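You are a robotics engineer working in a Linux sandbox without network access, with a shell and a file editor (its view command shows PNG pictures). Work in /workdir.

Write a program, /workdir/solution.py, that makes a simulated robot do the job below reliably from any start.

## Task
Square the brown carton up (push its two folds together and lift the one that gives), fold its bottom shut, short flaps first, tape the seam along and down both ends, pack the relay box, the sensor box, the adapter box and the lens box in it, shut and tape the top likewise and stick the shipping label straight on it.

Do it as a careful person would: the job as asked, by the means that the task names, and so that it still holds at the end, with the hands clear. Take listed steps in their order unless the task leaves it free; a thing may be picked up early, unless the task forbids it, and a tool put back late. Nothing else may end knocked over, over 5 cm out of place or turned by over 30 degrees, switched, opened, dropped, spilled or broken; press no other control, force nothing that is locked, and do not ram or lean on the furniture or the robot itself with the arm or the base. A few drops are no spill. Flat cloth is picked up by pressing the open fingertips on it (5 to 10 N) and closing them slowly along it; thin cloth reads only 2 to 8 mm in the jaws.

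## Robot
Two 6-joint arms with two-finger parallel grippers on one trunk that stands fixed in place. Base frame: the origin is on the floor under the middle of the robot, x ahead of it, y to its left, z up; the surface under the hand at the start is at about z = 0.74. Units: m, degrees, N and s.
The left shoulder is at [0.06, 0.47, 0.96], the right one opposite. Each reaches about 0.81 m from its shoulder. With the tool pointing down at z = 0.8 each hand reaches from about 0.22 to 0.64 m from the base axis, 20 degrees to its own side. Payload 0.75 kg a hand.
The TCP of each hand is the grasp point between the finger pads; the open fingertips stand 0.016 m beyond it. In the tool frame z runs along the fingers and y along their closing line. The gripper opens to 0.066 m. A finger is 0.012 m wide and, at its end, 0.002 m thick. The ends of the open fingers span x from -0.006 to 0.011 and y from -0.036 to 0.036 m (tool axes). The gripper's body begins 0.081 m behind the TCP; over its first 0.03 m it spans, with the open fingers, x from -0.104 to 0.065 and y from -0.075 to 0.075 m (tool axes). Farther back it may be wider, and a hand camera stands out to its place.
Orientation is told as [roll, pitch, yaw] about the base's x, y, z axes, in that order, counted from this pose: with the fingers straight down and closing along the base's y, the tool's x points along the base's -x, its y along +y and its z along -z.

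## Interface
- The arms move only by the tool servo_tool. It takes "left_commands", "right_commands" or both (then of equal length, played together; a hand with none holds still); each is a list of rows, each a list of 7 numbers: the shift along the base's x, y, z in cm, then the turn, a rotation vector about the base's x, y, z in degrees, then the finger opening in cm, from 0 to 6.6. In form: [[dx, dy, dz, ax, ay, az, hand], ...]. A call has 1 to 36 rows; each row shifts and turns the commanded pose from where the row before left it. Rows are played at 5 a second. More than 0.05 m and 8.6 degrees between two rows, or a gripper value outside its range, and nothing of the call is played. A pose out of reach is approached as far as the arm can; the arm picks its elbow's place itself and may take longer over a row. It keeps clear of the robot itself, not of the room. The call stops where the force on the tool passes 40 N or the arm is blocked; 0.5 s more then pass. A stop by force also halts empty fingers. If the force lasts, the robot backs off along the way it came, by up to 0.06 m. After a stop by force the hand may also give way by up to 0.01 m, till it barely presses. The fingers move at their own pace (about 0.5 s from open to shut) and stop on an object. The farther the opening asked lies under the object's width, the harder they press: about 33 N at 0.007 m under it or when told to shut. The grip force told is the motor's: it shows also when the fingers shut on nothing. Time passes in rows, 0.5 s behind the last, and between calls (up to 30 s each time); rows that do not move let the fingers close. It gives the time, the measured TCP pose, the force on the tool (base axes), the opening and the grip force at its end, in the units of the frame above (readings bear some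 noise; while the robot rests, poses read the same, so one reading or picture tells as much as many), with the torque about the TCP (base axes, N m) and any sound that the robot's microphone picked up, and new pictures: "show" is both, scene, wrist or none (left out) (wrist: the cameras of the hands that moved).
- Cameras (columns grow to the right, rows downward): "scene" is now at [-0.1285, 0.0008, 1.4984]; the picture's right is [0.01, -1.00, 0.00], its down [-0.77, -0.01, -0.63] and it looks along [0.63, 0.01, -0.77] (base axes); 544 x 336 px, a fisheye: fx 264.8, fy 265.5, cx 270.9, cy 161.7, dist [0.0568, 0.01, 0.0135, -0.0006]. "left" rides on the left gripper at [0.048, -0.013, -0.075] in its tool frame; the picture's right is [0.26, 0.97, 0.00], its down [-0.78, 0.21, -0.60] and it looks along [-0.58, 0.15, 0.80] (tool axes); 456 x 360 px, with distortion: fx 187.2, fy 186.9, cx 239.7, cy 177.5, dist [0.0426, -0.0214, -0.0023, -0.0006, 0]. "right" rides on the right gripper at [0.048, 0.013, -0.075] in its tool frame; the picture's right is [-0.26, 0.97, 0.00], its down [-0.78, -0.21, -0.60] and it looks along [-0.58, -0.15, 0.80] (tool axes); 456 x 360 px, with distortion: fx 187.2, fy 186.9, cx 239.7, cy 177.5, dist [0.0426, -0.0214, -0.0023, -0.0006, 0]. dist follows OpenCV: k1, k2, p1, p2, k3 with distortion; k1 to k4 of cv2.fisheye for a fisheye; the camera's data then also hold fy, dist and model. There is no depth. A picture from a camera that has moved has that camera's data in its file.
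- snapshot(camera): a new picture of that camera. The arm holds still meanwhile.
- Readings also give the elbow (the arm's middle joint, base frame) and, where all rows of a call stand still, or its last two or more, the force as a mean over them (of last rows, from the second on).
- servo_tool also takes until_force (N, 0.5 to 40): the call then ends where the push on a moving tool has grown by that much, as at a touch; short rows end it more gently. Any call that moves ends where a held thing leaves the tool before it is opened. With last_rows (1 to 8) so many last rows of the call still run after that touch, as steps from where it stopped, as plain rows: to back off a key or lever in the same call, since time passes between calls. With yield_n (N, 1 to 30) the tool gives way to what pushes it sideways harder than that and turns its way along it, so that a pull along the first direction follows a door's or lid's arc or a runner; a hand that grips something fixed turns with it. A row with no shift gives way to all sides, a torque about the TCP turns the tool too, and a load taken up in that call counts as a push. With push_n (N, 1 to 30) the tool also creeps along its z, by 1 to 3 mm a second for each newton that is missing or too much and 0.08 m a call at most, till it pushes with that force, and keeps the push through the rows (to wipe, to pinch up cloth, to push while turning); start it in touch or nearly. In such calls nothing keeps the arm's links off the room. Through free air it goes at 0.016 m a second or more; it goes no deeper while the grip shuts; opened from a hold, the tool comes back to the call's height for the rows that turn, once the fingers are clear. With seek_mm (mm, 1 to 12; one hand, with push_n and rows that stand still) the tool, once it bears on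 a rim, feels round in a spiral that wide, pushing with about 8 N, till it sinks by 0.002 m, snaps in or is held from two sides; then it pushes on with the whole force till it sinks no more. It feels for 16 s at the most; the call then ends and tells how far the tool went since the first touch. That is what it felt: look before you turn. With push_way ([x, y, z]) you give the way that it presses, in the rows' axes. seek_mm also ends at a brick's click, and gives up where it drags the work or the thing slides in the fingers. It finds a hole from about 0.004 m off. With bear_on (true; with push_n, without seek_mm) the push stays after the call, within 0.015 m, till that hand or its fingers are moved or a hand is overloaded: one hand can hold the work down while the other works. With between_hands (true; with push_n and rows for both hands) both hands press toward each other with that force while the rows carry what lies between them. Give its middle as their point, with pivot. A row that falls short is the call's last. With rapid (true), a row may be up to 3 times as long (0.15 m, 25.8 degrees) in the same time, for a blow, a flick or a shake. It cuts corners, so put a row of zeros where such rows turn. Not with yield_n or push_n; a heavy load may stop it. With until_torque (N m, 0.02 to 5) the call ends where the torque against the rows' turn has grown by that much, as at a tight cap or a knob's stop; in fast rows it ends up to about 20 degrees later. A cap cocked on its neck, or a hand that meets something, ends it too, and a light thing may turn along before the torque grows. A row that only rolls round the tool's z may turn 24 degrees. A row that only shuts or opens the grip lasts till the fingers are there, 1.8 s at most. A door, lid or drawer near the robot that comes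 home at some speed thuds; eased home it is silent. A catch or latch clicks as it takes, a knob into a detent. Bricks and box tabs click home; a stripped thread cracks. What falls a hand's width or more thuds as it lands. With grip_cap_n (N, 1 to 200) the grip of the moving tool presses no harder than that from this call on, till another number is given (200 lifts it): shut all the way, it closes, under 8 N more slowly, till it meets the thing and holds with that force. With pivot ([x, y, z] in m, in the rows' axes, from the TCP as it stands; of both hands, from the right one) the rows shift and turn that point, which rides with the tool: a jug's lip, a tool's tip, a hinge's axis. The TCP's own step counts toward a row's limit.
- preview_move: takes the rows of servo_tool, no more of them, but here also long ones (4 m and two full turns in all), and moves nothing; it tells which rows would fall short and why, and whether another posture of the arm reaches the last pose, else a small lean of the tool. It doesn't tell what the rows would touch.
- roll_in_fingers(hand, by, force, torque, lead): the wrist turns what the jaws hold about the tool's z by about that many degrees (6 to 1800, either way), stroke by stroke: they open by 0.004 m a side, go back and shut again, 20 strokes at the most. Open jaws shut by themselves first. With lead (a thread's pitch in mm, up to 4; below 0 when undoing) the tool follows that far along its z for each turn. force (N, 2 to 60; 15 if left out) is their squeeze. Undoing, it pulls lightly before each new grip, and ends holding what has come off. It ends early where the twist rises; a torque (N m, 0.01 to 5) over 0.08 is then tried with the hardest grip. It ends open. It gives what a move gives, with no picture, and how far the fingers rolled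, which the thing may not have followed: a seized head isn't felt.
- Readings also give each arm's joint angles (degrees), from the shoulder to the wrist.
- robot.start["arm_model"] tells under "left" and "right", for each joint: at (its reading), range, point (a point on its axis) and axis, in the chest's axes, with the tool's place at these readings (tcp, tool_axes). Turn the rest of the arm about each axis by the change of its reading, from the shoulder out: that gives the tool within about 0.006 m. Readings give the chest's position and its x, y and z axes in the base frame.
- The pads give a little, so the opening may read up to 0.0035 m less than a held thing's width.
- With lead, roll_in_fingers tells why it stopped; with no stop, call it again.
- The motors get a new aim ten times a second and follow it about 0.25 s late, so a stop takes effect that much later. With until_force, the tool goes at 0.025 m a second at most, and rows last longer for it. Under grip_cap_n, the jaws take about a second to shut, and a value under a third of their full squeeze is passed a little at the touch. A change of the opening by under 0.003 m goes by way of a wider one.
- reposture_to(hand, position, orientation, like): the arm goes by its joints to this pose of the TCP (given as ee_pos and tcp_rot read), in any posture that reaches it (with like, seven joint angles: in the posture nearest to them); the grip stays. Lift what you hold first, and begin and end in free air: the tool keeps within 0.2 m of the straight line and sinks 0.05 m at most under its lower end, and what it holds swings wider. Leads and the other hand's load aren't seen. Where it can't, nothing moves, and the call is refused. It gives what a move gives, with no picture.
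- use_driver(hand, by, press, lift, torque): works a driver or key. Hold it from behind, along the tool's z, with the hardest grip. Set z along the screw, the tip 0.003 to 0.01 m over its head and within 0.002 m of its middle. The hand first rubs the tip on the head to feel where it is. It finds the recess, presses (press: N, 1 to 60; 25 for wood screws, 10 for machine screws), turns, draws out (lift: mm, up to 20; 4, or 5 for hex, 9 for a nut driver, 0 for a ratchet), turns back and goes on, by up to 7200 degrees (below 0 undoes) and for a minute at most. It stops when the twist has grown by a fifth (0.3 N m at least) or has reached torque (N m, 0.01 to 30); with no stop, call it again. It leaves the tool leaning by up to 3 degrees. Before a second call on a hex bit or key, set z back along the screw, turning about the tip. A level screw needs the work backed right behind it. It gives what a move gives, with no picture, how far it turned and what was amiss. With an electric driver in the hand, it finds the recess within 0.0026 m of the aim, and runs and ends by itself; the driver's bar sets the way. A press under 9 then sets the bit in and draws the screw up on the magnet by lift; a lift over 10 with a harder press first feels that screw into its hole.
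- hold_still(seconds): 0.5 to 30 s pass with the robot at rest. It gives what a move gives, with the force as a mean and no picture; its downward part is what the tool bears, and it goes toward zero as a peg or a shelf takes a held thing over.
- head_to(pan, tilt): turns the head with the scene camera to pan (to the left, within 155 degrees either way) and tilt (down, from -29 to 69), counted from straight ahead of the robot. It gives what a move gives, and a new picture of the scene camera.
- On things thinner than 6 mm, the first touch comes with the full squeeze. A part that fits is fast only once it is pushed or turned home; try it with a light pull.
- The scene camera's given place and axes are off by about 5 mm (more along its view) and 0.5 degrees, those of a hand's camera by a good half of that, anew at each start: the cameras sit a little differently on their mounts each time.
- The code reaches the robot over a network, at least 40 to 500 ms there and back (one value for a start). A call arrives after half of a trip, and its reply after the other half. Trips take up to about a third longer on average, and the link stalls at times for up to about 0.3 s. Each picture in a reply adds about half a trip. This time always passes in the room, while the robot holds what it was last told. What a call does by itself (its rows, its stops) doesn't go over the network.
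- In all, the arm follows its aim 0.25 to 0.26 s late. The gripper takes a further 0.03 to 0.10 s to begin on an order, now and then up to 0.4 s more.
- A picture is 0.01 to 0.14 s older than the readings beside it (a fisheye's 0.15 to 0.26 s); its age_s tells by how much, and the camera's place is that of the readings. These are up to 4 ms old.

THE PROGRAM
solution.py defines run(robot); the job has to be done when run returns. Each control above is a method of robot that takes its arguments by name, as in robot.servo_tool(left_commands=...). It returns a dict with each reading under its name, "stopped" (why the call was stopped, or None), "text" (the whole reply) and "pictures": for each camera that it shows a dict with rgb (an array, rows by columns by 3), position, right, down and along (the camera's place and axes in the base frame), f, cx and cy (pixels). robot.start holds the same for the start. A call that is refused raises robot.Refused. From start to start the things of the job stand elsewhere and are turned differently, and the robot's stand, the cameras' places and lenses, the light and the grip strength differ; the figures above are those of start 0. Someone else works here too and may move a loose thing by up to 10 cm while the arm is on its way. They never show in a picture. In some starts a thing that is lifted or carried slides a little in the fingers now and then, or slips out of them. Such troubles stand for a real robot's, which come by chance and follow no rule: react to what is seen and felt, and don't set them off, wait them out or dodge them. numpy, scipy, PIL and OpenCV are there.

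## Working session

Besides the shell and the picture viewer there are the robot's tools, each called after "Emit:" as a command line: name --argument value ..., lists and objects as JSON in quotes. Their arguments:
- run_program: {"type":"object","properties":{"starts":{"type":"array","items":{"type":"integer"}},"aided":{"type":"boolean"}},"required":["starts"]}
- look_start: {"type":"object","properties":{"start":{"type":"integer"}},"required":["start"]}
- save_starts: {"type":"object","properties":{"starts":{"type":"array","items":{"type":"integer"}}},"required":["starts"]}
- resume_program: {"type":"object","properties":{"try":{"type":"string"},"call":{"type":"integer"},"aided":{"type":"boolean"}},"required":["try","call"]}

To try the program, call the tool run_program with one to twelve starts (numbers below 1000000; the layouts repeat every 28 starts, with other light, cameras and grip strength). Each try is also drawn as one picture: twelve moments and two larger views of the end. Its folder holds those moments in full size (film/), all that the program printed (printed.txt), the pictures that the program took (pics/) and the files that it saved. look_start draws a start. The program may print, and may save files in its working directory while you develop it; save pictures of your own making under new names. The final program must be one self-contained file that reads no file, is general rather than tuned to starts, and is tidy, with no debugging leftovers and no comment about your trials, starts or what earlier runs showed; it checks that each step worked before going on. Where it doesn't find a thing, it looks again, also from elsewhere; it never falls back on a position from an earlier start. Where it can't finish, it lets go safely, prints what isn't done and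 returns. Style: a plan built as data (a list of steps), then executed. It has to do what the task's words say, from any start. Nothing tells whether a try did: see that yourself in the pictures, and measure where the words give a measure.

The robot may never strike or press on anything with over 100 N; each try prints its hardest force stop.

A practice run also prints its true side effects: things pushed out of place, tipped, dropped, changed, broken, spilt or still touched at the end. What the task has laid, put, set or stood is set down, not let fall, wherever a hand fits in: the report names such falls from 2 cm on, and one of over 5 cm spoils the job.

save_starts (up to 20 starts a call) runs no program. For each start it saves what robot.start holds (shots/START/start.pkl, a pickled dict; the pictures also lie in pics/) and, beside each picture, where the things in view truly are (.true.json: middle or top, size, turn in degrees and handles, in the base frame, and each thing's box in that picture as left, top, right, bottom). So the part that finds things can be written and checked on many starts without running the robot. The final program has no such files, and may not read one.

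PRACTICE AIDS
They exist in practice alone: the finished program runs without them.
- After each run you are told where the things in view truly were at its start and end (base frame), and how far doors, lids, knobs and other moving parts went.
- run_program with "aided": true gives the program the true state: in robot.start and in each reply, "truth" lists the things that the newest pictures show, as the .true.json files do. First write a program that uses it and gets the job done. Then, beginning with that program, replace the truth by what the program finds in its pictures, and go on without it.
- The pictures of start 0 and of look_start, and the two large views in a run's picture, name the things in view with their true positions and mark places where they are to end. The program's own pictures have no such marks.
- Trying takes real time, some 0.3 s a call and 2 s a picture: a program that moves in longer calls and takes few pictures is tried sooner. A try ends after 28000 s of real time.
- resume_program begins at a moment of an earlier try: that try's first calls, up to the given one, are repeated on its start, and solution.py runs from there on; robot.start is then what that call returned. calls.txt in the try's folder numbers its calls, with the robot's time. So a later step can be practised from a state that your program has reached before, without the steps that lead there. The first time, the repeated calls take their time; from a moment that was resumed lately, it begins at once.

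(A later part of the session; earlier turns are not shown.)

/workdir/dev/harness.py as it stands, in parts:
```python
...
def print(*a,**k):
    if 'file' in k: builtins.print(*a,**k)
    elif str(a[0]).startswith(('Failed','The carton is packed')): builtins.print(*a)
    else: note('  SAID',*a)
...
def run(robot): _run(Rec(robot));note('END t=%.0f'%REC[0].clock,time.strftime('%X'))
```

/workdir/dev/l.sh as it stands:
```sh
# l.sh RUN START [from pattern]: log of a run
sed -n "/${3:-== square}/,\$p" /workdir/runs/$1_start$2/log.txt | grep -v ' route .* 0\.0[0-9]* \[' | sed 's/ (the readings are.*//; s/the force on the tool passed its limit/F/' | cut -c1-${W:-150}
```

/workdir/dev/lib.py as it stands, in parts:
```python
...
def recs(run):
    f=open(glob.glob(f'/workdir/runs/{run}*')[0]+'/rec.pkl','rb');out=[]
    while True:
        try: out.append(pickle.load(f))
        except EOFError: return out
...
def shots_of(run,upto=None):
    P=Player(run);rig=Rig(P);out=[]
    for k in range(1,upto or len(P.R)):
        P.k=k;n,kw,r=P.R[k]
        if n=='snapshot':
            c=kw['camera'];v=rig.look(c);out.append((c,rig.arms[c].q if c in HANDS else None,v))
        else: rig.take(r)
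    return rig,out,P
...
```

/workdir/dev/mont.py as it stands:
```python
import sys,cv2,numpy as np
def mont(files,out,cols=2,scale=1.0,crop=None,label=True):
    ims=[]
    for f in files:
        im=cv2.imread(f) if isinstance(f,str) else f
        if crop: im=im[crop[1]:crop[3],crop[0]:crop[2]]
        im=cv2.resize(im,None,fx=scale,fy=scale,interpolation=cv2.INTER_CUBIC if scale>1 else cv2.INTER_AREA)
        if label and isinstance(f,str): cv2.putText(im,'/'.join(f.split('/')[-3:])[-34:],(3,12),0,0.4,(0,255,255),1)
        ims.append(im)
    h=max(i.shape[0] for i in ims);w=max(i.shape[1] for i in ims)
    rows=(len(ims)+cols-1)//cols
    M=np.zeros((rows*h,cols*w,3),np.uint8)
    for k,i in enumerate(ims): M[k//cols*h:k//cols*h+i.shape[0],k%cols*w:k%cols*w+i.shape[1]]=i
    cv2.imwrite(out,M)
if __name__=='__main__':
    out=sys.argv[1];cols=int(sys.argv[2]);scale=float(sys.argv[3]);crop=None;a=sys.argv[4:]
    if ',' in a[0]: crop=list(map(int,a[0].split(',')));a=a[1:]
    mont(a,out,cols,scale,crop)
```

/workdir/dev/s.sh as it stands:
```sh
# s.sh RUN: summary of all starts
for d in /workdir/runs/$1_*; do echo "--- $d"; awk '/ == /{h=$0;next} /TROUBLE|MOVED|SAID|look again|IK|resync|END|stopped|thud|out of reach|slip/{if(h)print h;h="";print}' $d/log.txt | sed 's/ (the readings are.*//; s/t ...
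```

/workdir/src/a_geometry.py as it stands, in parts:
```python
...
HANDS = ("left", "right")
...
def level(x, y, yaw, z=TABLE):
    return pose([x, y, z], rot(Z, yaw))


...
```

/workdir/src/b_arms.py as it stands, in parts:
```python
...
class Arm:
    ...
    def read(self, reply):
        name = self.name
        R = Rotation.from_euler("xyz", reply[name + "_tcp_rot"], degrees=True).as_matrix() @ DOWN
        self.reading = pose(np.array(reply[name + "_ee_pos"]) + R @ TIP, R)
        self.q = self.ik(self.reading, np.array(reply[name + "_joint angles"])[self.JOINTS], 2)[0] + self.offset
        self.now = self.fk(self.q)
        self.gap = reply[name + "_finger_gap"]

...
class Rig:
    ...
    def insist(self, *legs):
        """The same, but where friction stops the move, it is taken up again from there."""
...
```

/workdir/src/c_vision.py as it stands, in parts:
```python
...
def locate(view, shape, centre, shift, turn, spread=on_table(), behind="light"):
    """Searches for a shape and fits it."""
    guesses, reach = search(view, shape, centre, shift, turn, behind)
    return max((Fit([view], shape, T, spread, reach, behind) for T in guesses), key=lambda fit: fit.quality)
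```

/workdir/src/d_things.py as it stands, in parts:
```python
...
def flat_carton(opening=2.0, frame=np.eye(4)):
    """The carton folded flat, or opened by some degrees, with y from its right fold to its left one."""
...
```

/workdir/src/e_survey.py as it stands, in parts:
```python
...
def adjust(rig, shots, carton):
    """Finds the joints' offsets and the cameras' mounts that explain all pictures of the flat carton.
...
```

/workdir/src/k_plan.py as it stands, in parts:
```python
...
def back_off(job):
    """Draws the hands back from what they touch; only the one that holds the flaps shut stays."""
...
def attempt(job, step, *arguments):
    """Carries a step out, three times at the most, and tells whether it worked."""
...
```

```bash
cd /workdir
sh dev/s.sh 045
```

```text
--- /workdir/runs/045_start1
#206 == pack the adapter box t=506 16:37:55
#217 MOVED adapter box
#257 == tape the top seam from one end t=633 16:42:24
#270 IK right 0.1103 [  33.  -14.  140.  174.   10. -163.]
#271   ! ['right hand out of reach, approached as far as the arm can: row 24 (row 24: joint 4 at its end (1 is at the shoulder); short by 0.022 m and 
#273   ! ['right hand out of reach, approached as far as the arm can: row 2 (row 2: joint 4 at its end (1 is at the shoulder); short by 0.008 m and 1.
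#273 TROUBLE no tape runs off along the seam
#273   SAID Trouble: no tape runs off along the seam.
#273 IK right 0.0 [ 37. -20. 140.  55.  -6. -28.]
#275 resync right [ 0.197 24.113] [-42.  19. 128.  93.  82. -87.] [  5. -16. 145. 114.  27. -83.]
#281 IK right 0.0754 [  32.  -14.  139.  174.    8. -154.]
#282   ! ['right hand out of reach, approached as far as the arm can: row 24 (row 24: joint 4 at its end (1 is at the shoulder); short by 0.022 m and 
#284   ! ['right hand out of reach, approached as far as the arm can: row 2 (row 2: joint 4 at its end (1 is at the shoulder); short by 0.007 m and 1.
#284 TROUBLE no tape runs off along the seam
#284   SAID Trouble: no tape runs off along the seam.
#284 IK right 0.0003 [  32.  -21.  140.  151.    2. -123.]
#286 resync right [ 0.192 23.576] [-41.  18. 127.  92.  81. -84.] [  3. -15. 143. 106.  29. -75.]
#292 IK right 0.04 [  31.  -15.  138.  174.    5. -144.]
#293   ! ["right hand out of reach, approached as far as the arm can: row 23 (row 23: the arm can't take that pose from this posture; short by 0.017 m
#295   ! ['right hand out of reach, approached as far as the arm can: row 2 (row 2: joint 4 at its end (1 is at the shoulder); short by 0.008 m and 1.
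#295 TROUBLE no tape runs off along the seam
#295   SAID Trouble: no tape runs off along the seam.
#295 IK right 0.0013 [  32.  -22.  139.  158.   -1. -123.]
#296 END t=716 16:46:20
--- /workdir/runs/045_start13
#196 == pack the adapter box t=512 16:38:04
#219 MOVED adapter box
#246 == fold the long top flaps t=635 16:41:56
#252   ! ['stopped in row 5 (right hand): F at 40 N
#252 TROUBLE a move was stopped (stopped in row 5 (right hand): F at 40 N)
#252   SAID Trouble: a move was stopped (stopped in row 5 (right hand): F at 40 N).
#256 resync left [0.021 2.737] [ 17.  30. 126. 119.  77.  47.] [ 16.  34. 125. 116.  80.  45.]
#258 resync right [0.013 2.102] [57. 40. 45. -0. 93. 45.] [57. 40. 47.  0. 93. 45.]
#261 TROUBLE the far flap is not between the fingers
#261   SAID Trouble: the far flap is not between the fingers.
#267 TROUBLE the far flap is not between the fingers
#267   SAID Trouble: the far flap is not between the fingers.
#269 END t=688 16:43:38
--- /workdir/runs/045_start22
#82 == fold the long bottom flaps t=187 16:28:15
#90   ! ["left hand out of reach, approached as far as the arm can: row 1 (row 1: the arm can't take that pose from this posture; short by 0.0 m and 3
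#90 TROUBLE the long flaps do not shut
#90   SAID Trouble: the long flaps do not shut.
#92   ! ["right hand out of reach, approached as far as the arm can: row 5 (row 5: the arm can't take that pose from this posture; short by 0.008 m an
#93 resync left [0.057 2.458] [ 28.  27. 118. 123.  67.  30.] [ 21.  21. 123. 117.  72.  31.]
#95 resync right [ 0.064 18.483] [ 59.  48.  32. -11. 110.  34.] [ 54.  39.  35.   0. 106.  44.]
#97 MOVED carton
#100 look again for carton
#102 IK right 0.0104 [ 51.  40.  23.   0. 116.  47.]
#107 TROUBLE the carton is not to be seen as it should be
#107   SAID Trouble: the carton is not to be seen as it should be.
#112 look again for carton
#114 IK right 0.0104 [ 51.  40.  23.   0. 116.  47.]
#119 TROUBLE the carton is not to be seen as it should be
#119   SAID Trouble: the carton is not to be seen as it should be.
#121 END t=284 16:30:55
--- /workdir/runs/045_start4
#92 == fold the long bottom flaps t=215 16:28:40
#100   ! ["left hand out of reach, approached as far as the arm can: row 1 (row 1: the arm can't take that pose from this posture; short by 0.0 m and 
#100 TROUBLE the long flaps do not shut
#100   SAID Trouble: the long flaps do not shut.
#103 resync left [0.059 2.616] [ 28.  28. 117. 122.  67.  31.] [ 21.  21. 123. 116.  72.  32.]
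#105   ! ['right hand out of reach, approached as far as the arm can: row 14 (row 14: the arm is stretched; short by 0.003 m and 7.0 degrees)']
#105 resync right [ 0.023 38.939] [ 64.  48.  15. -23. 117.  10.] [ 54.  39.  34.   0. 107.  44.]
#107 look again for carton
#109 IK right 0.0115 [ 54.  40.  23.   0. 116.  44.]
#114 TROUBLE the carton is not to be seen as it should be
#114   SAID Trouble: the carton is not to be seen as it should be.
#119 look again for carton
#121 IK right 0.0115 [ 54.  40.  23.   0. 116.  44.]
#126 TROUBLE the carton is not to be seen as it should be
#126   SAID Trouble: the carton is not to be seen as it should be.
#128 END t=312 16:31:16
--- /workdir/runs/045_start6
#0 == calibrate the arms and cameras t=0 16:22:04
#26 resync right [0.008 0.415] [13. 44. 83. 70. 79. 99.] [13. 43. 83. 71. 79. 99.]
#197 == draw the lens box near t=473 16:37:04
#199 resync left [0.011 1.782] [26. 55. 40. -0. 87. 32.] [27. 53. 42.  0. 85. 33.]
#205 == pack the adapter box t=486 16:37:27
#217 MOVED adapter box
#257 == tape the top seam from one end t=618 16:41:59
#270 IK right 0.0026 [  22.    6.  152.  174.   57. -119.]
#272 IK right 0.1059 [  40.  -10.  125.  174.    1. -174.]
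#273   ! ["right hand out of reach, approached as far as the arm can: row 2 (row 2: the arm can't take that pose from this posture; short by 0.005 m a
#273 TROUBLE no tape runs off along the seam
#273   SAID Trouble: no tape runs off along the seam.
#273 IK right 0.0024 [  45.  -19.  130.  174.   -2. -174.]
#274   ! ["right hand out of reach, approached as far as the arm can: row 1 (row 1: the arm can't take that pose from this posture; short by 0.027 m a
#275   ! ['right hand out of reach, approached as far as the arm can: row 2 (row 2: joint 4, 6 at its end (1 is at the shoulder); short by 0.034 m and
#275 resync right [ 0.18  46.128] [  40.   -8.  130.  174.    9. -171.] [  12.  -12.  148.  151.   30. -117.]
#281 IK right 0.0053 [  24.    0.  151.  174.   49. -123.]
#283 IK right 0.1091 [  41.  -10.  126.  174.    2. -174.]
#284   ! ['right hand out of reach, approached as far as the arm can: row 2 (row 2: joint 6 at its end (1 is at the shoulder); short by 0.01 m and 1.0
#284 TROUBLE no tape runs off along the seam
#284   SAID Trouble: no tape runs off along the seam.
#284 IK right 0.124 [  49.   -0.  116.  174.    2. -174.]
#285   ! ["right hand out of reach, approached as far as the arm can: row 1 (row 1: the arm can't take that pose from this posture; short by 0.009 m a
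#286 resync right [0.103 5.185] [  12.   13.  148.  164.   53. -133.] [  15.  -11.  150.  166.   35. -129.]
#292 IK right 0.0161 [  25.    1.  151.  174.   51. -124.]
#294 IK right 0.0 [ 61.  -2. 118.  97. -45. -74.]
#295   ! ['right hand out of reach, approached as far as the arm can: row 1 (row 1: joint 6 at its end (1 is at the shoulder); short by 0.014 m and 9.
#295 TROUBLE no tape runs off along the seam
#295   SAID Trouble: no tape runs off along the seam.
#295 IK right 0.0 [ 50. -22. 128.   8.   6.  -8.]
#296   ! ["right hand out of reach, approached as far as the arm can: row 1 (row 1: the arm can't take that pose from this posture; short by 0.024 m a
#296 END t=695 16:45:36
--- /workdir/runs/045_start9
#95 == tape the bottom seam from one end t=237 16:29:17
#110 TROUBLE the tape does not take on the carton's end
#110   SAID Trouble: the tape does not take on the carton's end.
#137 == tape the bottom seam from the other end t=335 16:33:08
#147 TROUBLE the tape does not take on the carton's end
#147   SAID Trouble: the tape does not take on the carton's end.
#245 == fold the long top flaps t=608 16:41:30
#251   ! ['stopped in row 6 (right hand): F at 40 N
#251 TROUBLE a move was stopped (stopped in row 6 (right hand): F at 40 N)
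#251   SAID Trouble: a move was stopped (stopped in row 6 (right hand): F at 40 N).
#256 resync left [0.016 2.25 ] [ 16.  35. 116. 113.  77.  52.] [ 15.  37. 115. 111.  80.  51.]
#260 TROUBLE the far flap is not between the fingers
#260   SAID Trouble: the far flap is not between the fingers.
#264 resync right [0.01  1.159] [57. 43. 40.  0. 96. 46.] [57. 43. 42.  0. 95. 47.]
#267 TROUBLE the far flap is not between the fingers
#267   SAID Trouble: the far flap is not between the fingers.
#269 END t=660 16:43:13
```

```bash
cd /workdir; W=125 sh dev/l.sh 045 1 | sed -n '1,/tape the top seam/p' | sed 's/ [bflr][bt]:-\?0\b//g'
```

```text
#44 == square the carton up t=81 16:24:51
#47   see carton (420.9 -62.0 740.0 y2.6) q0.89 n138  bw:178 lw:2
#49   see carton (391.1 -42.6 740.0 y-10.7) q0.95 n138  bw:178 lw:2
#52   see carton (390.8 -42.6 740.0 y-11.0) q0.92 n168  bw:178 lw:2
#53   grips [  2.1 177.2   3.6]F20 [   1.1 -175.     8.4]F19
#54   grips [  1.6 175.    3.5]F17 [   0.7 -167.3   59. ]F18
#55 opening {(2, 0): 56, (2, 1): 104, (11.0, 1): 77, (22, 1): 104} 21.6
#58   see carton (390.0 -44.3 740.0 y-11.1) q0.93 n169  bw:178 lw:2
#61   see carton (390.1 -44.0 740.0 y-11.2) q0.93 n170  bw:178 lw:2
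#62   grips [  0.2 177.6   3.5]F24 [  -0.1 -174.6    9.4]F22
#63   grips [  0.5 176.6   3.4]F18 [   2.1 -166.    58.8]F17
#64 opening {(2, 0): 58, (2, 1): 93, (11.0, 1): 78, (22, 1): 99} 21.5
#65   grips [  0.5 177.1   4.1]F15 [   1.1 -156.2   79.5]F9
#66   grips [ -0.4 169.2   6.8]F13 [   0.8 -151.9   98.1]F10
#67   grips [  0.7 156.1   6.5]F8 [   0.8 -155.2  115.4]F9
#68   grips [  3.4 129.6   8.1]F15 [   0.6 -159.1  131.6]F8
#69   grips [  3.1 104.2  10. ]F16 [   1.1 -159.9  143. ]F8
#70   grips [  1.4 102.1  10.8]F6 [   1.6 -134.8  150.4]F15
#71   grips [  1.4 102.4  11. ]F5 [   2.2 -123.7  152.9]F20
#73   83: bw:98 lw:82
#78   see carton (386.8 -59.4 740.0 y-11.3) q0.94 n156 err [-0.  1.] -0 bw:88 lw:92
#78 == stand it bottom up t=165 16:27:15
#81   see carton (387.0 -58.6 740.0 y-10.9) q0.95 n173 err [-0.  2.] 0 bw:88 lw:92
#85   see carton (370.6 -48.5 740.0 y9.8) q0.89 n160 err [2. 3.] -0 bw:90 lw:90 rw:90
#85 == fold the short bottom flaps t=185 16:27:53
#88   see carton (370.7 -48.6 740.0 y9.6) q0.88 n158 err [2. 2.] -0 bw:90 lw:90 rw:90
#91 == fold the long bottom flaps t=209 16:28:35
#94   see carton (372.2 -49.2 740.0 y9.8) q0.94 n159 err [2. 2.] -0 bt:1 bw:90 ft:2 lb:84 lw:90 rb:81
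#104   see carton (373.8 -37.0 740.0 y13.2) q0.97 n138 err [1. 6.] 0 bb:90 bw:88 fb:90 ft:2 lb:90 lw:92 rb:90
#104 == tape the bottom seam from one end t=251 16:29:57
#105   see tape gun (563.3 -349.6 769.0 y3.7) q0.94 n91 
#107   see tape gun (563.2 -349.9 769.0 y3.7) q0.92 n77 err [3. 1.] -0
#111   held [-182.   33.  -16.] g39 tw-0.4 q0.62 gap21.9 [ 2.  3. -5.]
#113   see carton (373.8 -37.2 740.0 y13.2) q0.98 n142 err [1. 6.] 0 bb:90 bw:88 fb:90 lb:90 lw:92 rb:90
#115   held [-186.   33.  -19.] g45 tw0.3 q0.68 gap21.6 [ 3.  5. -1.]
#116    wall [  -3. -121.  -49.] 
#117    press [  -4. -119.  -50.] heard: rip
#119   held [-186.   34.  -19.] g44 tw-1.1 q0.70 gap21.6 [ 4.  3. -2.]
#120   ! ['heard: rip, rip, rip']
#120    middle [-0. -1. 10.] heard: rip, rip, rip
#123   ! ['heard: snap']
#125   see carton (374.3 -36.5 740.0 y12.9) q0.93 n164 err [1. 5.] -0 bb:90 bt:1 bw:88 fb:90 ft:2 lb:90 lw:92
#125 == turn the carton a quarter round t=299 16:31:46
#128   held [-186.   33.  -20.] g43 tw0.1 q0.75 gap21.6 [6. 1. 0.]
#131   see carton (372.9 -10.8 740.0 y97.8) q0.83 n158 err [1. 2.] 1 bb:90 bw:88 fb:90 ft:1 lb:90 lw:92
#131 == turn it another quarter t=317 16:32:20
#134   held [-186.   33.  -20.] g44 tw-0.2 q0.76 gap21.6 [7. 1. 1.]
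#137   see carton (376.6 -51.8 740.0 y2.5) q0.89 n184 err [ 3. -1.] 1 bb:90 bw:88 fb:90 ft:1 lb:90 lw:92 rb:90
#137 == tape the bottom seam from the other end t=334 16:33:02
#140   see carton (376.6 -51.7 740.0 y3.0) q0.87 n156 err [ 3. -1.] 1 bb:90 bw:88 fb:90 ft:1 lb:90 lw:92
#143   held [-188.   33.  -20.] g43 tw0.2 q0.63 gap21.6 [ 4.  5. -0.]
#144    wall [  -2. -122.  -50.] 
#145    press [  -4. -119.  -49.] heard: rip
#147   held [-188.   34.  -21.] g43 tw-1.1 q0.72 gap21.6 [ 5.  3. -1.]
#148   ! ['heard: rip, rip, rip']
#148    middle [-0.  0. 10.] heard: rip, rip, rip
#151   ! ['heard: snap']
#153   see carton (376.3 -51.7 740.0 y3.4) q0.85 n178 err [ 2. -1.] 0 bb:90 bt:1 bw:88 fb:90 ft:1 lb:90 lw:92 rb:90
#153 == put the tape gun down t=369 16:34:09
#155   held [-188.   33.  -18.] g47 tw-0.1 q0.61 gap21.6 [ 2.  2. -4.]
#160   see tape gun (561.3 -354.7 769.0 y3.0) q0.93 n90 err [2. 1.] -0
#160 == turn the carton upright t=388 16:34:41
#163   see carton (376.2 -51.7 740.0 y3.4) q0.81 n169 err [ 2. -1.] 0 bb:90 bw:88 fb:90 ft:1 lb:90 lw:92 rb:90
#168   see carton (360.4 -22.5 740.0 y6.7) q0.90 n128 err [ 1. -0.] -0 ft:1 lb:90 lw:92 rb:90 rw:92
#168 == spread the long top flaps t=414 16:35:30
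#171   see carton (362.6 -22.9 740.0 y5.9) q0.85 n88 err [ 4. -1.] -1 bb:90 bw:88 fb:90 ft:1 lw:92 rw:92
#176   see carton (365.7 -19.9 740.0 y8.0) q0.83 n147 err [5. 0.] -1 bt:-30 ft:-31 lw:92 rb:90
#176 == pack the relay box t=436 16:36:01
#177   see relay box (459.4 215.9 740.0 y1.9) q0.67 n31 err [0. 2.] -0
#180   see relay box (457.9 216.9 740.0 y2.3) q0.85 n160 err [-1.  3.] 0
#183   see carton (365.6 -19.8 740.0 y8.2) q0.81 n142 err [5. 0.] -1 bb:90 bt:-30 bw:88 ft:-31 rb:90 rw:92
#185   see carton (365.4 -19.7 740.0 y8.3) q0.72 n115 err [4. 0.] -1 bt:-30 bw:88 fb:90 ft:-31 lb:90 lw:92 rw:92
#187 == pack the sensor box t=461 16:36:41
#188   see sensor box (343.4 195.8 740.0 y-11.6) q0.96 n52 err [1. 3.] 0
#191   see sensor box (340.0 195.2 740.0 y-12.3) q0.87 n113 err [-2.  2.] -0
#194   see carton (365.8 -22.1 740.0 y8.2) q0.87 n155 err [ 5. -0.] -1 bb:90 bt:-30 bw:88 fb:90 ft:-31 rb:90 rw:92
#196   see carton (365.5 -22.1 740.0 y8.7) q0.76 n126 err [ 4. -0.] -0 bb:90 bt:-30 bw:88 ft:-31 lb:90 lw:92 rw:92
#198 == draw the lens box near t=488 16:37:26
#199   see lens box (609.0 208.6 740.0 y-6.2) q1.00 n25 err [1. 3.] 1
#203   see lens box (606.0 211.6 740.0 y-6.5) q0.84 n147 err [-2.  6.] 1
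#206   see lens box (344.2 194.6 740.0 y1.6) q0.93 n163 err [-3.  3.] 1
#206 == pack the adapter box t=506 16:37:55
#207   see adapter box (649.7 120.3 740.0 y-79.6) q0.67 n34 err [-0.  3.] 1
#208   see adapter box (649.7 120.2 740.0 y-79.7) q0.68 n30 err [-0.  3.] 1
#211   see adapter box (650.6 122.8 740.0 y-80.5) q0.88 n172 err [1. 6.] 1
#214   see adapter box (474.0 227.1 740.0 y-29.3) q0.89 n164 err [-2.  4.] -0
#217   see adapter box (474.3 226.5 740.0 y-29.2) q0.94 n162 err [-2.  4.] -0
#217 MOVED adapter box
#220   see adapter box (474.3 226.4 740.0 y-29.2) q0.94 n154 err [-2.  3.] -0
#223   see carton (367.0 -21.9 740.0 y8.1) q0.89 n155 err [5. 0.] -1 bb:90 bt:-30 bw:88 ft:-31 rb:90 rw:92
#225   see carton (366.9 -22.0 740.0 y8.2) q0.83 n137 err [ 5. -0.] -1 bb:90 bt:-30 bw:88 ft:-31 lw:92 rb:90 rw:92
#227 == pack the lens box t=548 16:39:17
#228   see lens box (349.5 194.4 740.0 y1.7) q0.85 n39 err [2. 2.] 1
#231   see lens box (344.9 194.2 740.0 y1.6) q0.94 n120 err [-2.  2.] 1
#234   see carton (368.9 -21.2 740.0 y8.0) q0.89 n153 err [ 5. -0.] 0 bb:90 bt:-30 bw:88 fb:90 ft:-31 rb:90 rw:92
#236   see carton (369.3 -21.2 740.0 y7.8) q0.88 n141 err [ 5. -0.] -0 bt:-30 bw:88 fb:90 ft:-31 lw:92 rb:90 rw:92
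#238 == fold the short top flaps t=572 16:40:09
#241   see carton (369.0 -21.2 740.0 y7.8) q0.91 n154 err [ 5. -0.] -0 bt:-30 bw:88 ft:-31 lb:90 lw:92 rb:90 rw:92
#244 == fold the long top flaps t=593 16:40:49
#247   see carton (368.4 -21.1 740.0 y7.3) q0.90 n117 err [ 3. -0.] -1 bb:90 bt:-30 bw:88 fb:90 ft:-31 lt:75 lw:92 rt:75 rw:9
#257   see carton (370.8 -17.7 740.0 y7.8) q0.99 n161  bb:90 bt:90 fb:90 ft:90 lb:90 lt:90 lw:92 rt:90 rw:92
#257 == tape the top seam from one end t=633 16:42:24
```

```bash
cd /workdir; cat > /tmp/a.py <<'EOF'
exec(open('/workdir/dev/lib.py').read())
for run,ks in(('045_start22',range(85,91)),('045_start1',range(79,92)),('045_start9',range(247,252))):
    R=recs(run)
    for j in ks:
        n,kw,r=R[j]
        if n=='servo_tool': print(run,j,[ (r[h+'_ee_pos'],r[h+'_wrist_force'],np.round(r[h+'_joint angles']).astype(int).tolist()) for h in HANDS if h+'_ee_pos' in r])
EOF
python3 /tmp/a.py; for s in 22 4; do sh dev/l.sh 045 $s "== stand" | head -12; done; sh dev/l.sh 045 9 "== tape the bottom seam from one" | head -22;  sh dev/l.sh 045 9 "== fold the short top" | head -8; sh dev/l.sh 045 13 "== fold the short top" | head -8;
```

```text
045_start22 86 [([0.4267, 0.0689, 0.9604], [-3.6, 3.8, 2.3], [32, 29, 0, 111, 125, 64, 31]), ([0.3618, -0.044, 0.9139], [1.4, 2.7, 4.9], [54, 36, 0, 64, 2, 80, 45])]
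045_start22 87 [([0.3899, 0.0673, 0.942], [7.6, 0.8, 15.3], [36, 29, 0, 119, 133, 68, -42]), ([0.3581, -0.0425, 0.9086], [-1.7, 0.6, 1.3], [54, 37, 0, 64, 2, 79, 45])]
045_start22 88 [([0.3854, 0.0663, 0.9329], [4.9, -1.9, 8.5], [36, 30, 0, 120, 133, 68, -44]), ([0.3375, -0.0178, 0.9924], [-2.4, 2.4, 9.3], [57, 9, 0, 105, 12, 17, -62])]
045_start22 89 [([0.3849, 0.066, 0.9326], [3.2, 0.2, 10.0], [36, 30, 0, 120, 133, 68, -44]), ([0.3581, -0.0145, 0.9597], [-10.3, -7.8, 4.7], [53, 15, 0, 102, 28, 20, -76])]
045_start22 90 [([0.3864, 0.0665, 0.9346], [-0.3, 0.7, 1.8], [36, 30, 0, 120, 134, 68, -44]), ([0.3585, -0.0144, 0.9592], [-7.8, -3.8, 5.7], [53, 15, 0, 102, 29, 20, -76])]
045_start1 79 [([0.3963, 0.0914, 0.8963], [3.0, -1.2, 3.9], [30, 29, 0, 100, 73, 58, -119]), ([0.3675, -0.1654, 0.9591], [-0.5, 0.2, -6.3], [44, 12, 0, 95, 3, 66, -36])]
045_start1 80 [([0.3948, 0.0903, 0.8941], [2.4, -1.4, 3.5], [30, 29, 0, 101, 73, 57, -119]), ([0.3292, -0.2035, 0.899], [10.2, 1.6, -6.0], [21, 7, 0, 139, 94, 49, -138])]
045_start1 82 [([0.3892, 0.0592, 0.8174], [1.6, 14.0, 4.5], [34, 41, 0, 98, 82, 52, -130]), ([0.3363, -0.1708, 0.8207], [-12.5, -16.7, 6.3], [27, 26, 0, 135, 112, 50, -158])]
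045_start1 83 [([0.3308, 0.0664, 0.8891], [2.7, 8.0, 4.7], [40, 34, 0, 126, 135, 74, -75]), ([0.3693, -0.1702, 0.8889], [-6.8, -14.4, 4.5], [16, 39, 0, 113, 91, 88, -60])]
045_start1 84 [([0.323, 0.1159, 0.9941], [6.6, -4.5, -7.5], [33, 10, 0, 135, 124, 66, -61]), ([0.3782, -0.2179, 0.992], [-4.1, 0.9, -6.4], [9, 22, 0, 115, 85, 92, -45])]
045_start1 86 [([0.3462, 0.0918, 1.0248], [0.3, 0.0, -5.5], [48, 8, 0, 90, 15, 61, 52]), ([0.3793, -0.2183, 0.9948], [0.1, 2.0, -6.0], [9, 22, 0, 114, 85, 93, -45])]
045_start1 87 [([0.3468, 0.091, 1.0267], [2.2, -0.7, -4.8], [48, 8, 0, 90, 14, 61, 52]), ([0.3943, -0.1981, 1.0183], [-1.0, -1.4, -5.3], [30, 9, 0, 89, 21, 76, 15])]
045_start1 89 [([0.3567, 0.0252, 0.9025], [-9.4, 11.6, 0.3], [56, 37, 0, 66, 0, 74, 66]), ([0.3859, -0.1306, 0.9016], [-5.9, -4.4, 3.1], [46, 26, 0, 84, 0, 68, 36])]
045_start1 91 [([0.3599, 0.02, 1.0358], [-12.3, 15.9, -8.1], [54, 28, 0, 55, 5, 82, 64]), ([0.3837, -0.1265, 1.0348], [-1.3, -1.0, -7.5], [43, 18, 0, 72, 10, 84, 33])]
045_start9 247 [([0.4397, 0.1733, 0.893], [3.7, 0.6, 4.3], [16, 38, 0, 115, 110, 80, 54]), ([0.3642, -0.0245, 0.9652], [-12.3, -18.6, -4.9], [56, 41, 0, 46, -1, 93, 41])]
045_start9 249 [([0.4536, 0.0889, 0.885], [-7.1, 5.2, 6.1], [26, 44, 0, 104, 120, 73, 57]), ([0.3659, -0.0254, 0.8369], [0.6, -0.8, 5.4], [56, 45, 0, 62, -1, 73, 41])]
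045_start9 250 [([0.3924, 0.0816, 0.8722], [9.2, -3.1, 14.3], [32, 42, 0, 116, 128, 77, -45]), ([0.3626, -0.0259, 0.8305], [-2.6, -3.3, 1.3], [56, 46, 0, 63, -2, 73, 41])]
045_start9 251 [([0.3861, 0.0806, 0.8642], [-0.1, -0.3, 1.4], [32, 43, 0, 116, 128, 77, -46]), ([0.3538, -0.0277, 0.8559], [3.5, 7.2, 1.8], [57, 46, 0, 58, -1, 80, 42])]
#69 == stand it bottom up t=145 16:27:05
#72   see carton (391.3 -69.0 740.0 y1.2) q0.95 n200 err [-3.  0.] 0 bb:0 bt:0 bw:88 lb:-0 lt:-0 lw:92 rb:-0 rt:-0 rw:92
#76   see carton (367.9 -47.4 740.0 y9.9) q0.90 n185 err [-2.  1.] -0 bb:0 bw:90 fb:0 lb:-0 lt:-0 lw:90 rb:-0 rt:-0 rw:90
#76 == fold the short bottom flaps t=163 16:27:38
#79   see carton (367.7 -47.4 740.0 y9.7) q0.91 n184 err [-2.  1.] -0 bb:0 bw:90 fb:0 lb:-0 lt:-0 lw:90 rb:-0 rt:-0 rw:90
#82 == fold the long bottom flaps t=187 16:28:15
#85   see carton (369.4 -45.6 740.0 y10.5) q0.89 n170 err [-2. -1.] 1 bb:0 bt:0 bw:90 fb:0 lb:85 lt:-0 lw:90 rb:82 rw:90
#90   ! ["left hand out of reach, approached as far as the arm can: row 1 (row 1: the arm can't take that pose from this posture; short by 0.0 m and 3
#90 TROUBLE the long flaps do not shut
#90   SAID Trouble: the long flaps do not shut.
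#92   ! ["right hand out of reach, approached as far as the arm can: row 5 (row 5: the arm can't take that pose from this posture; short by 0.008 m an
#93 resync left [0.057 2.458] [ 28.  27. 118. 123.  67.  30.] [ 21.  21. 123. 117.  72.  31.]
#79 == stand it bottom up t=172 16:27:23
#82   see carton (385.6 -61.5 740.0 y1.3) q0.89 n177 err [-1. -1.] 0 bb:0 bt:0 bw:88 lb:0 lt:0 lw:92 rb:-0 rt:0 rw:92
#86   see carton (368.2 -46.8 740.0 y9.6) q0.85 n186 err [-2.  0.] -0 bb:0 bw:90 fb:0 lb:0 lt:0 lw:90 rb:-0 rt:0 rw:90
#86 == fold the short bottom flaps t=191 16:27:59
#89   see carton (368.2 -47.0 740.0 y9.6) q0.87 n185 err [-2. -0.] -0 bb:0 bw:90 fb:0 lb:0 lt:0 lw:90 rb:-0 rt:0 rw:90
#92 == fold the long bottom flaps t=215 16:28:40
#95   see carton (370.4 -44.9 740.0 y10.0) q0.88 n192 err [ 0. -1.] -0 bb:0 bt:1 bw:90 fb:0 lb:83 lt:0 lw:90 rb:82 rw:90
#100   ! ["left hand out of reach, approached as far as the arm can: row 1 (row 1: the arm can't take that pose from this posture; short by 0.0 m and 
#100 TROUBLE the long flaps do not shut
#100   SAID Trouble: the long flaps do not shut.
#103 resync left [0.059 2.616] [ 28.  28. 117. 122.  67.  31.] [ 21.  21. 123. 116.  72.  32.]
#105   ! ['right hand out of reach, approached as far as the arm can: row 14 (row 14: the arm is stretched; short by 0.003 m and 7.0 degrees)']
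#95 == tape the bottom seam from one end t=237 16:29:17
#96   see tape gun (644.7 -330.1 769.0 y3.6) q0.95 n98 
#98   see tape gun (644.6 -330.1 769.0 y3.6) q0.88 n86 err [-1. -1.] -0
#102   held [-182.   34.  -15.] g49 tw0.3 q0.68 gap21.8 [-1.  1. -3.]
#104   see carton (375.8 -42.8 740.0 y15.8) q0.81 n152 err [-0.  3.] -0 bb:90 bt:0 bw:88 fb:90 lb:90 lt:-0 lw:92 rb:90
#106   held [-181.   33.  -16.] g49 tw0.7 q0.69 gap21.8 [-0.  2.  1.]
#107    wall [  -3. -122.  -50.] 
#108    press [  -3. -118.  -49.] 
#109    press [  -6. -117.  -51.] 
#110    press [  -6. -116.  -50.] 
#110 TROUBLE the tape does not take on the carton's end
#110   SAID Trouble: the tape does not take on the carton's end.
#113   see carton (375.9 -42.8 740.0 y15.7) q0.80 n149 err [-0.  3.] -0 bb:90 bt:0 bw:88 fb:90 ft:2 lb:90 lt:-0 lw:92
#115   held [-181.   33.  -16.] g49 tw-1.6 q0.68 gap22.1 [-1.  3.  1.]
#116    wall [  -4. -121.  -48.] 
#117    press [  -5. -119.  -50.] heard: rip
#119   held [-183.   33.  -16.] g49 tw-0.7 q0.68 gap21.8 [-1.  3. -1.]
#120   ! ['heard: rip, rip']
#120    middle [ 0. -2. 10.] heard: rip, rip
#123   ! ['heard: snap']
#125   see carton (375.3 -41.5 740.0 y16.5) q0.84 n172 err [-1.  2.] 0 bb:90 bt:0 bw:88 fb:90 ft:2 lb:90 lt:-0 lw:92
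#125 == turn the carton a quarter round t=300 16:31:52
#239 == fold the short top flaps t=587 16:40:46
#242   see carton (369.2 -22.3 740.0 y7.9) q0.81 n153 err [ 1. -3.] -1 bt:-30 bw:88 ft:-31 lt:-0 lw:92 rb:90 rt:-0 rw:92
#245 == fold the long top flaps t=608 16:41:30
#248   see carton (369.2 -22.4 740.0 y7.8) q0.91 n133 err [ 0. -2.] -1 bb:90 bt:-30 bw:88 fb:90 ft:-31 lt:75 lw:92 rt:72 rw:92
#251   ! ['stopped in row 6 (right hand): F at 40 N
#251 TROUBLE a move was stopped (stopped in row 6 (right hand): F at 40 N)
#251   SAID Trouble: a move was stopped (stopped in row 6 (right hand): F at 40 N).
#256 resync left [0.016 2.25 ] [ 16.  35. 116. 113.  77.  52.] [ 15.  37. 115. 111.  80.  51.]
#240 == fold the short top flaps t=612 16:41:13
#243   see carton (355.5 -17.4 740.0 y11.4) q0.85 n170 err [-3. -6.] -1 bt:-23 bw:88 ft:-31 lb:90 lt:-0 lw:92 rb:90 rt:1 rw:92
#246 == fold the long top flaps t=635 16:41:56
#249   see carton (357.1 -16.8 740.0 y11.8) q0.88 n141 err [-2. -7.] -0 bb:90 bt:-23 bw:88 fb:90 ft:-31 lt:76 lw:92 rt:74 rw:92
#252   ! ['stopped in row 5 (right hand): F at 40 N
#252 TROUBLE a move was stopped (stopped in row 5 (right hand): F at 40 N)
#252   SAID Trouble: a move was stopped (stopped in row 5 (right hand): F at 40 N).
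#256 resync left [0.021 2.737] [ 17.  30. 126. 119.  77.  47.] [ 16.  34. 125. 116.  80.  45.]
```

```bash
cd /workdir; cat > /tmp/a.py <<'EOF'
exec(open('/workdir/dev/lib.py').read())
R=recs('045_start22')
for k in(88,89,90): print([l for l in R[k][2]['text'].split('\n') if 'reach' in l or 'row' in l],R[k][2]['clock'],R[k][2]['left_tcp_rot'],R[k][2]['right_tcp_rot'])
print(np.array(R[90][1]['left_commands']).round(2)[:8]);print(np.array(R[90][1]['right_commands']).round(2)[:8])
print(R[0]['arm_model']['left']['range'])
# opening check
for run in('045_start1','045_start4','045_start22','045_start6','045_start9','045_start13','044_start0','044_start1','044_start9'):
    L=open(f'runs/{run}/log.txt').read().split('\n')
    rig,S,P=shots_of(run,45+(run.endswith('_start9') or run.endswith('t0')))
    S=[s for s in S];S=[S[1]]+[s for s in S if s[0]!='scene'] if S[1][0]=='scene' else S
    adjust(rig,S,locate(S[0][2],flat_carton(),level(.4,-.05,0),.16,45).T) if 0 else None
    print(run,[l[:110] for l in L if 'opening' in l][:4])
EOF
python3 /tmp/a.py; ls runs/045_start22/film runs/045_start22/pics | tr '\n' ' ' | sed 's/[0-9a-z_]*json//g'
```

```text
[] 211.2 [-89.8, 24.2, 11.6] [-40.1, -31.4, 120.1]
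[] 212.7 [-89.8, 24.1, 11.5] [-33.1, -33.8, 116.2]
["left hand out of reach, approached as far as the arm can: row 1 (row 1: the arm can't take that pose from this posture; short by 0.0 m and 3.0 degrees)"] 214.8 [-90.4, 24.3, 11.6] [-33.0, -33.8, 116.2]
[[ 0.    0.    0.    0.    0.    0.    1.2 ]
 [ 0.    0.    0.    0.    0.    0.    1.2 ]
 [-0.06  1.38  1.95 -1.31 -1.98 -0.03  1.2 ]
 [-0.22  1.29  0.12 -0.18 -0.14  0.01  1.2 ]
 [-0.22  1.29  0.11 -0.16 -0.14  0.01  1.2 ]
 [-0.22  1.29  0.09 -0.15 -0.13  0.01  1.2 ]
 [ 0.    0.    0.    0.    0.    0.    1.2 ]
 [ 0.    0.    0.    0.    0.    0.    1.2 ]]
[[ 0.    0.    0.    0.    0.    0.    6.  ]
 [ 0.    0.    0.    0.    0.    0.    6.  ]
 [ 0.    0.    0.    0.    0.    0.    6.  ]
 [ 0.    0.    0.    0.    0.    0.    6.  ]
 [ 0.    0.    0.    0.    0.    0.    6.  ]
 [ 0.    0.    0.    0.    0.    0.    6.  ]
 [ 0.11  0.02 -0.39 -0.95  4.74  0.25  6.  ]
 [ 0.12  0.02 -0.4  -0.89  4.95 -0.04  6.  ]]
[[-175.0, 175.0], [-104.0, 70.0], [0.0, 0.0], [2.0, 178.0], [-175.0, 175.0], [-105.0, 126.0], [-175.0, 175.0]]
045_start1 ['#55 opening {(2, 0): 56, (2, 1): 104, (11.0, 1): 77, (22, 1): 104} 21.6', '#64 opening {(2, 0): 58, (2, 1): 93, (11.0, 1): 78, (22, 1): 99} 21.5']
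045_start4 ['#65 opening {(2, 0): 62, (2, 1): 56, (11.0, 1): 67, (22, 1): 103} 22.3']
045_start22 ['#55 opening {(2, 0): 67, (2, 1): 62, (11.0, 1): 64, (22, 1): 111} 20.9']
045_start6 ['#61 opening {(2, 0): 58, (2, 1): 51, (11.0, 1): 64, (22, 1): 97} 21.1']
045_start9 ['#55 opening {(2, 0): 72, (2, 1): 54, (11.0, 1): 58, (22, 1): 87} 21.2']
045_start13 ['#55 opening {(2, 0): 78, (2, 1): 63, (11.0, 1): 82, (22, 1): 133} 21.4']
044_start0 ['#61 opening {(2, 0): 98, (2, 1): 77, (11.0, 1): 125, (22, 1): 86} 12.1', '#70 opening {(2, 0): 98, (2, 1): 73, (11.0, 1): 120, (22, 1): 105} 14.9', '#84 opening {(2, 0): 74, (2, 1): 63, (11.0, 1): 77, (22, 1): 128} 21.3']
044_start1 ['#62 opening {(2, 0): 156, (2, 1): 100, (11.0, 1): 87, (22, 1): 96} 2.0', '#76 opening {(2, 0): 156, (2, 1): 100, (11.0, 1): 104, (22, 1): 88} 2.0', '#90 opening {(2, 0): 155, (2, 1): 148, (11.0, 1): 113, (22, 1): 105} 2.0', '#104 opening {(2, 0): 159, (2, 1): 110, (11.0, 1): 106, (22, 1): 98} 2.0']
044_start9 ['#56 opening {(2, 0): 67, (2, 1): 59, (11.0, 1): 92, (22, 1): 75} 15.0', '#65 opening {(2, 0): 77, (2, 1): 60, (11.0, 1): 62, (22, 1): 99} 22.3']
runs/045_start22/film: 00_0s.png 01_14s.png 02_51s.png 03_78s.png 04_86s.png 05_90s.png 06_114s.png 07_143s.png 08_163s.png 09_203s.png 10_242s.png 11_284s.png  runs/045_start22/pics: 000_left. 000_left.png 000_right. 000_right.png 000_scene. 000_scene.png 001_scene. 001_scene.png 004_scene. 004_scene.png 005_scene. 005_scene.png 008_left. 008_left.png 012_left. 012_left.png 014_left. 014_left.png 017_left. 017_left.png 019_left. 019_left.png 022_left. 022_left.png 024_left. 024_left.png 028_right. 028_right.png 031_right. 031_right.png 033_right. 033_right.png 036_right. 036_right.png 039_right. 039_right.png 042_right. 042_right.png 045_right. 045_right.png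 047_scene. 047_scene.png 048_scene. 048_scene.png 049_scene. 049_scene.png 050_scene. 050_scene.png 051_scene. 051_scene.png 052_scene. 052_scene.png 053_scene. 053_scene.png 054_scene. 054_scene.png 058_scene. 058_scene.png 060_scene. 060_scene.png 063_scene. 063_scene.png 067_scene. 067_scene.png 077_scene. 077_scene.png 083_scene. 083_scene.png 086_scene. 086_scene.png 091_scene. 091_scene.png 094_scene. 094_scene.png 101_scene. 101_scene.png 116_scene. 116_scene.png 119_scene. 119_scene.png 124_scene. 124_scene.png 126_right. 126_right.png 132_scene. 132_scene.png 137_scene. 137_scene.png 139_right. 139_right.png 
```

```bash
cd /workdir; cat > /tmp/a.py <<'EOF'
exec(open('/workdir/dev/lib.py').read())
import re
def dur(run,ks):
    R=recs(run)
    for k in ks:
        n,kw,r=R[k]
        if n!='servo_tool': print(k,n);continue
        p=[R[j][2] for j in range(k-1,0,-1) if 'left_ee_pos' in R[j][2]][0]
        print(run,k,{h[0]:(len(v),np.array(v)[:,:3].sum(0).round(1).tolist(),(100*(np.array(r[h[:-9]+'_ee_pos'])-p[h[:-9]+'_ee_pos'])).round(1).tolist()) for h,v in kw.items()},'dt %.1f'%(r['clock']-R[k-1][2]['clock']),[l[40:] for l in r['text'].split('\n') if 'reach' in l])
dur('045_start22',range(88,94));dur('045_start1',(101,102,270,271,273));dur('044_start0',(148,149))
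for run,k in(('045_start22',89),('045_start4',99),('045_start1',98),('045_start6',0),('045_start9',0),('045_start13',0),('044_start0',0)):
    R=recs(run)
    k=[j for j in range(60,len(R)) if R[j][0]=='servo_tool' and R[j][1].get('left_commands',[[0]])[0][-1]==1.2][0]
    r=R[k-1][2];print(run,k,[(r[h+'_ee_pos'],r[h+'_tcp_rot'],np.round(r[h+'_joint angles']).astype(int).tolist()) for h in HANDS])
EOF
python3 /tmp/a.py; python3 dev/mont.py view/a.png 2 1.3 runs/045_start22/film/09*.png runs/045_start22/pics/094_scene.png
```

```text
045_start22 88 {'r': (36, [-1.7, 2.0, 7.3], [-2.1, 2.5, 8.4])} dt 7.9 []
045_start22 89 {'r': (5, [1.7, 0.7, -3.0], [2.1, 0.3, -3.3])} dt 1.5 []
045_start22 90 {'l': (12, [-0.7, 5.2, 2.3], [0.2, 0.1, 0.2]), 'r': (12, [0.8, 0.1, -2.4], [0.0, 0.0, -0.0])} dt 2.1 ["r as the arm can: row 1 (row 1: the arm can't take that pose from this posture; short by 0.0 m and 3.0 degrees)"]
045_start22 91 {'l': (4, [1.2, -2.5, 7.5], [0.2, -2.8, 2.4])} dt 1.7 []
045_start22 92 {'r': (8, [-1.6, -1.7, 14.3], [-1.1, -1.0, 3.2])} dt 1.9 ["ar as the arm can: row 5 (row 5: the arm can't take that pose from this posture; short by 0.008 m and 4.0 degrees)"]
045_start22 93 {'l': (11, [2.7, 6.1, -5.2], [2.7, 6.6, -3.0])} dt 2.8 []
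045_start1 101 {'l': (27, [-2.2, -6.1, -7.3], [-1.5, -6.6, -3.4])} dt 6.1 []
045_start1 102 {'r': (4, [-0.2, -6.4, 10.4], [0.0, -6.6, 7.6])} dt 1.5 []
045_start1 270 {'l': (3, [-0.1, -0.2, 0.1], [0.0, -0.0, 0.0]), 'r': (3, [-0.5, 0.8, 0.1], [-0.1, 0.3, 0.1])} dt 1.4 []
045_start1 271 {'l': (28, [0.3, -0.1, 0.5], [0.0, -0.0, 0.0]), 'r': (28, [-1.2, 14.3, 20.4], [-0.8, 6.1, 13.2])} dt 5.4 ['ar as the arm can: row 24 (row 24: joint 4 at its end (1 is at the shoulder); short by 0.022 m and 8.0 degrees)']Traceback (most recent call last):
  File "/tmp/a.py", line 10, in <module>
    dur('045_start22',range(88,94));dur('045_start1',(101,102,270,271,273));dur('044_start0',(148,149))
                                    ~~~^^^^^^^^^^^^^^^^^^^^^^^^^^^^^^^^^^^^
  File "/tmp/a.py", line 9, in dur
    print(run,k,{h[0]:(len(v),np.array(v)[:,:3].sum(0).round(1).tolist(),(100*(np.array(r[h[:-9]+'_ee_pos'])-p[h[:-9]+'_ee_pos'])).round(1).tolist()) for h,v in kw.items()},'dt %.1f'%(r['clock']-R[k-1][2]['clock']),[l[40:] for l in r['text'].split('\n') if 'reach' in l])
                                                                                                                                                                                                   ~~~~~~~~~^^^^^^^^^
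KeyError: 'clock'
```

```bash
cd /workdir; sed -i "s/^dur('045_start22.*//" /tmp/a.py; python3 /tmp/a.py
```

```text
045_start22 90 [([0.3849, 0.066, 0.9326], [-89.8, 24.1, 11.5], [36, 30, 0, 120, 133, 68, -44]), ([0.3581, -0.0145, 0.9597], [-33.1, -33.8, 116.2], [53, 15, 0, 102, 28, 20, -76])]
045_start4 100 [([0.3859, 0.0649, 0.9332], [-89.9, 23.9, 10.4], [36, 30, 0, 119, 132, 68, -43]), ([0.3607, -0.0169, 0.9594], [-33.3, -33.3, 116.1], [53, 15, 0, 102, 27, 20, -75])]
045_start1 99 [([0.3798, 0.0531, 0.9312], [-88.8, 24.6, 9.1], [37, 30, 0, 117, 130, 66, -41]), ([0.3509, -0.0166, 0.9515], [-33.7, -29.5, 119.6], [54, 15, 0, 102, 23, 21, -74])]
045_start6 96 [([0.3795, 0.0661, 0.934], [-90.3, 22.4, 8.6], [36, 30, 0, 119, 130, 69, -44]), ([0.3557, -0.009, 0.9638], [-37.8, -29.8, 122.2], [55, 15, 0, 102, 24, 19, -76])]
045_start9 90 [([0.3834, 0.0549, 0.9357], [-90.2, 26.7, 10.7], [37, 30, 0, 118, 134, 67, -41]), ([0.3577, -0.022, 0.9563], [-38.5, -26.3, 126.8], [53, 14, 0, 103, 28, 20, -87])]
045_start13 90 [([0.3726, 0.0606, 0.931], [-89.0, 21.2, 10.3], [37, 29, 0, 120, 133, 67, -47]), ([0.3588, -0.0135, 0.9615], [-35.6, -33.0, 119.9], [53, 15, 0, 102, 32, 20, -82])]
044_start0 112 [([0.3632, 0.054, 0.9333], [-89.5, 24.0, 8.2], [38, 29, 0, 120, 132, 68, -44]), ([0.3474, -0.0166, 0.9531], [-34.8, -28.5, 122.7], [54, 15, 0, 102, 25, 22, -79])]
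```

View /workdir/view/a.png

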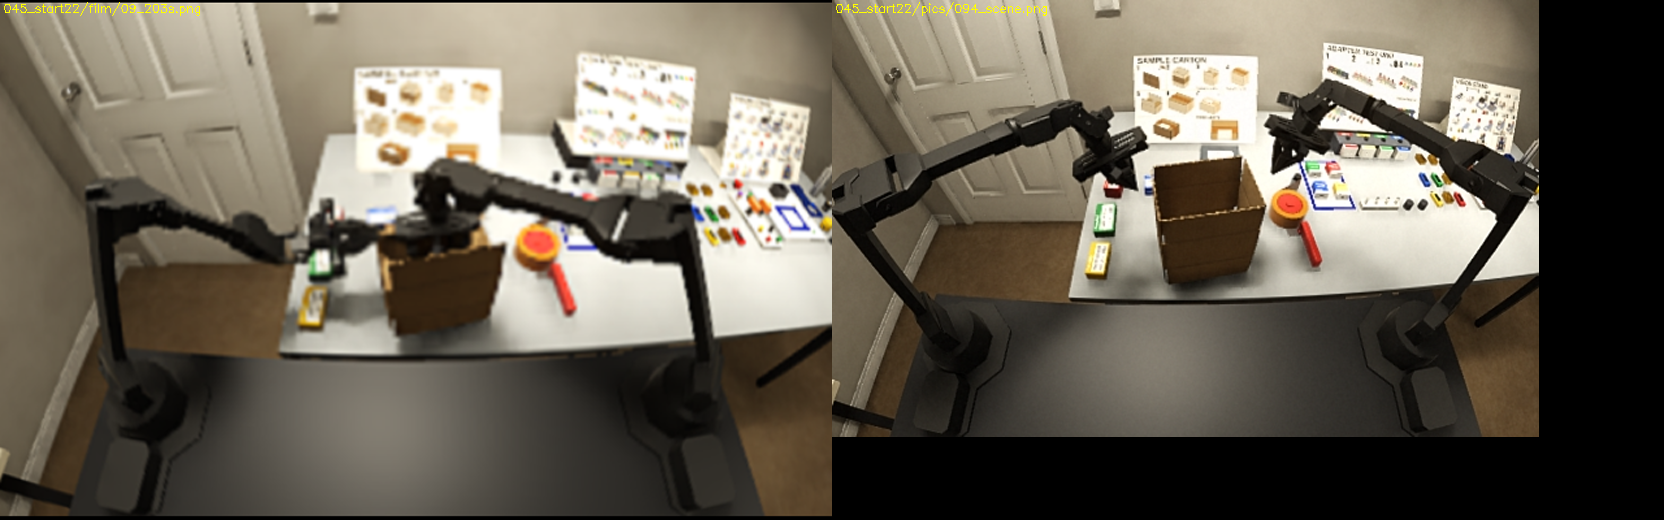

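```bash
cd /workdir
cat > solution.py <<'EOF'
def run(robot):
    s=robot.start;print([(s[h+'_ee_pos'],s[h+'_tcp_rot']) for h in('left','right')])
    z=lambda g,d=(0,0,0),a=(0,0,0):[*d,*a,g]
    def pv(tag,**k): print(tag,robot.preview_move(**k)['text'][:330].replace('\n',' | '))
    pv('zero0',left_commands=[z(0)])
    pv('zero1.2',left_commands=[z(1.2)])
    pv('both',left_commands=[z(1.2)],right_commands=[z(6)])
    pv('y',left_commands=[z(0,(0,1,0))]*2)
    pv('-y',left_commands=[z(0,(0,-1,0))]*4)
    pv('r+y',right_commands=[z(6,(0,1,0))]*5)
    pv('roll',left_commands=[z(0,a=(0,-3,0))]*5)
    pv('roll+',left_commands=[z(0,a=(0,3,0))]*5)
    def sv(tag,**k):
        r=robot.servo_tool(**k);print(tag,[l for l in r['text'].split('\n') if 'reach' in l],r['left_tcp_rot'],r['left_finger_gap'],r['clock'])
    sv('z0',left_commands=[z(0)]*2)
    sv('z0 both',left_commands=[z(0)]*2,right_commands=[z(6)]*2)
    sv('z1.2 both',left_commands=[z(1.2)]*2+[z(1.2,(0,1,1))],right_commands=[z(6)]*3)
EOF
```

```text
(no output)
```

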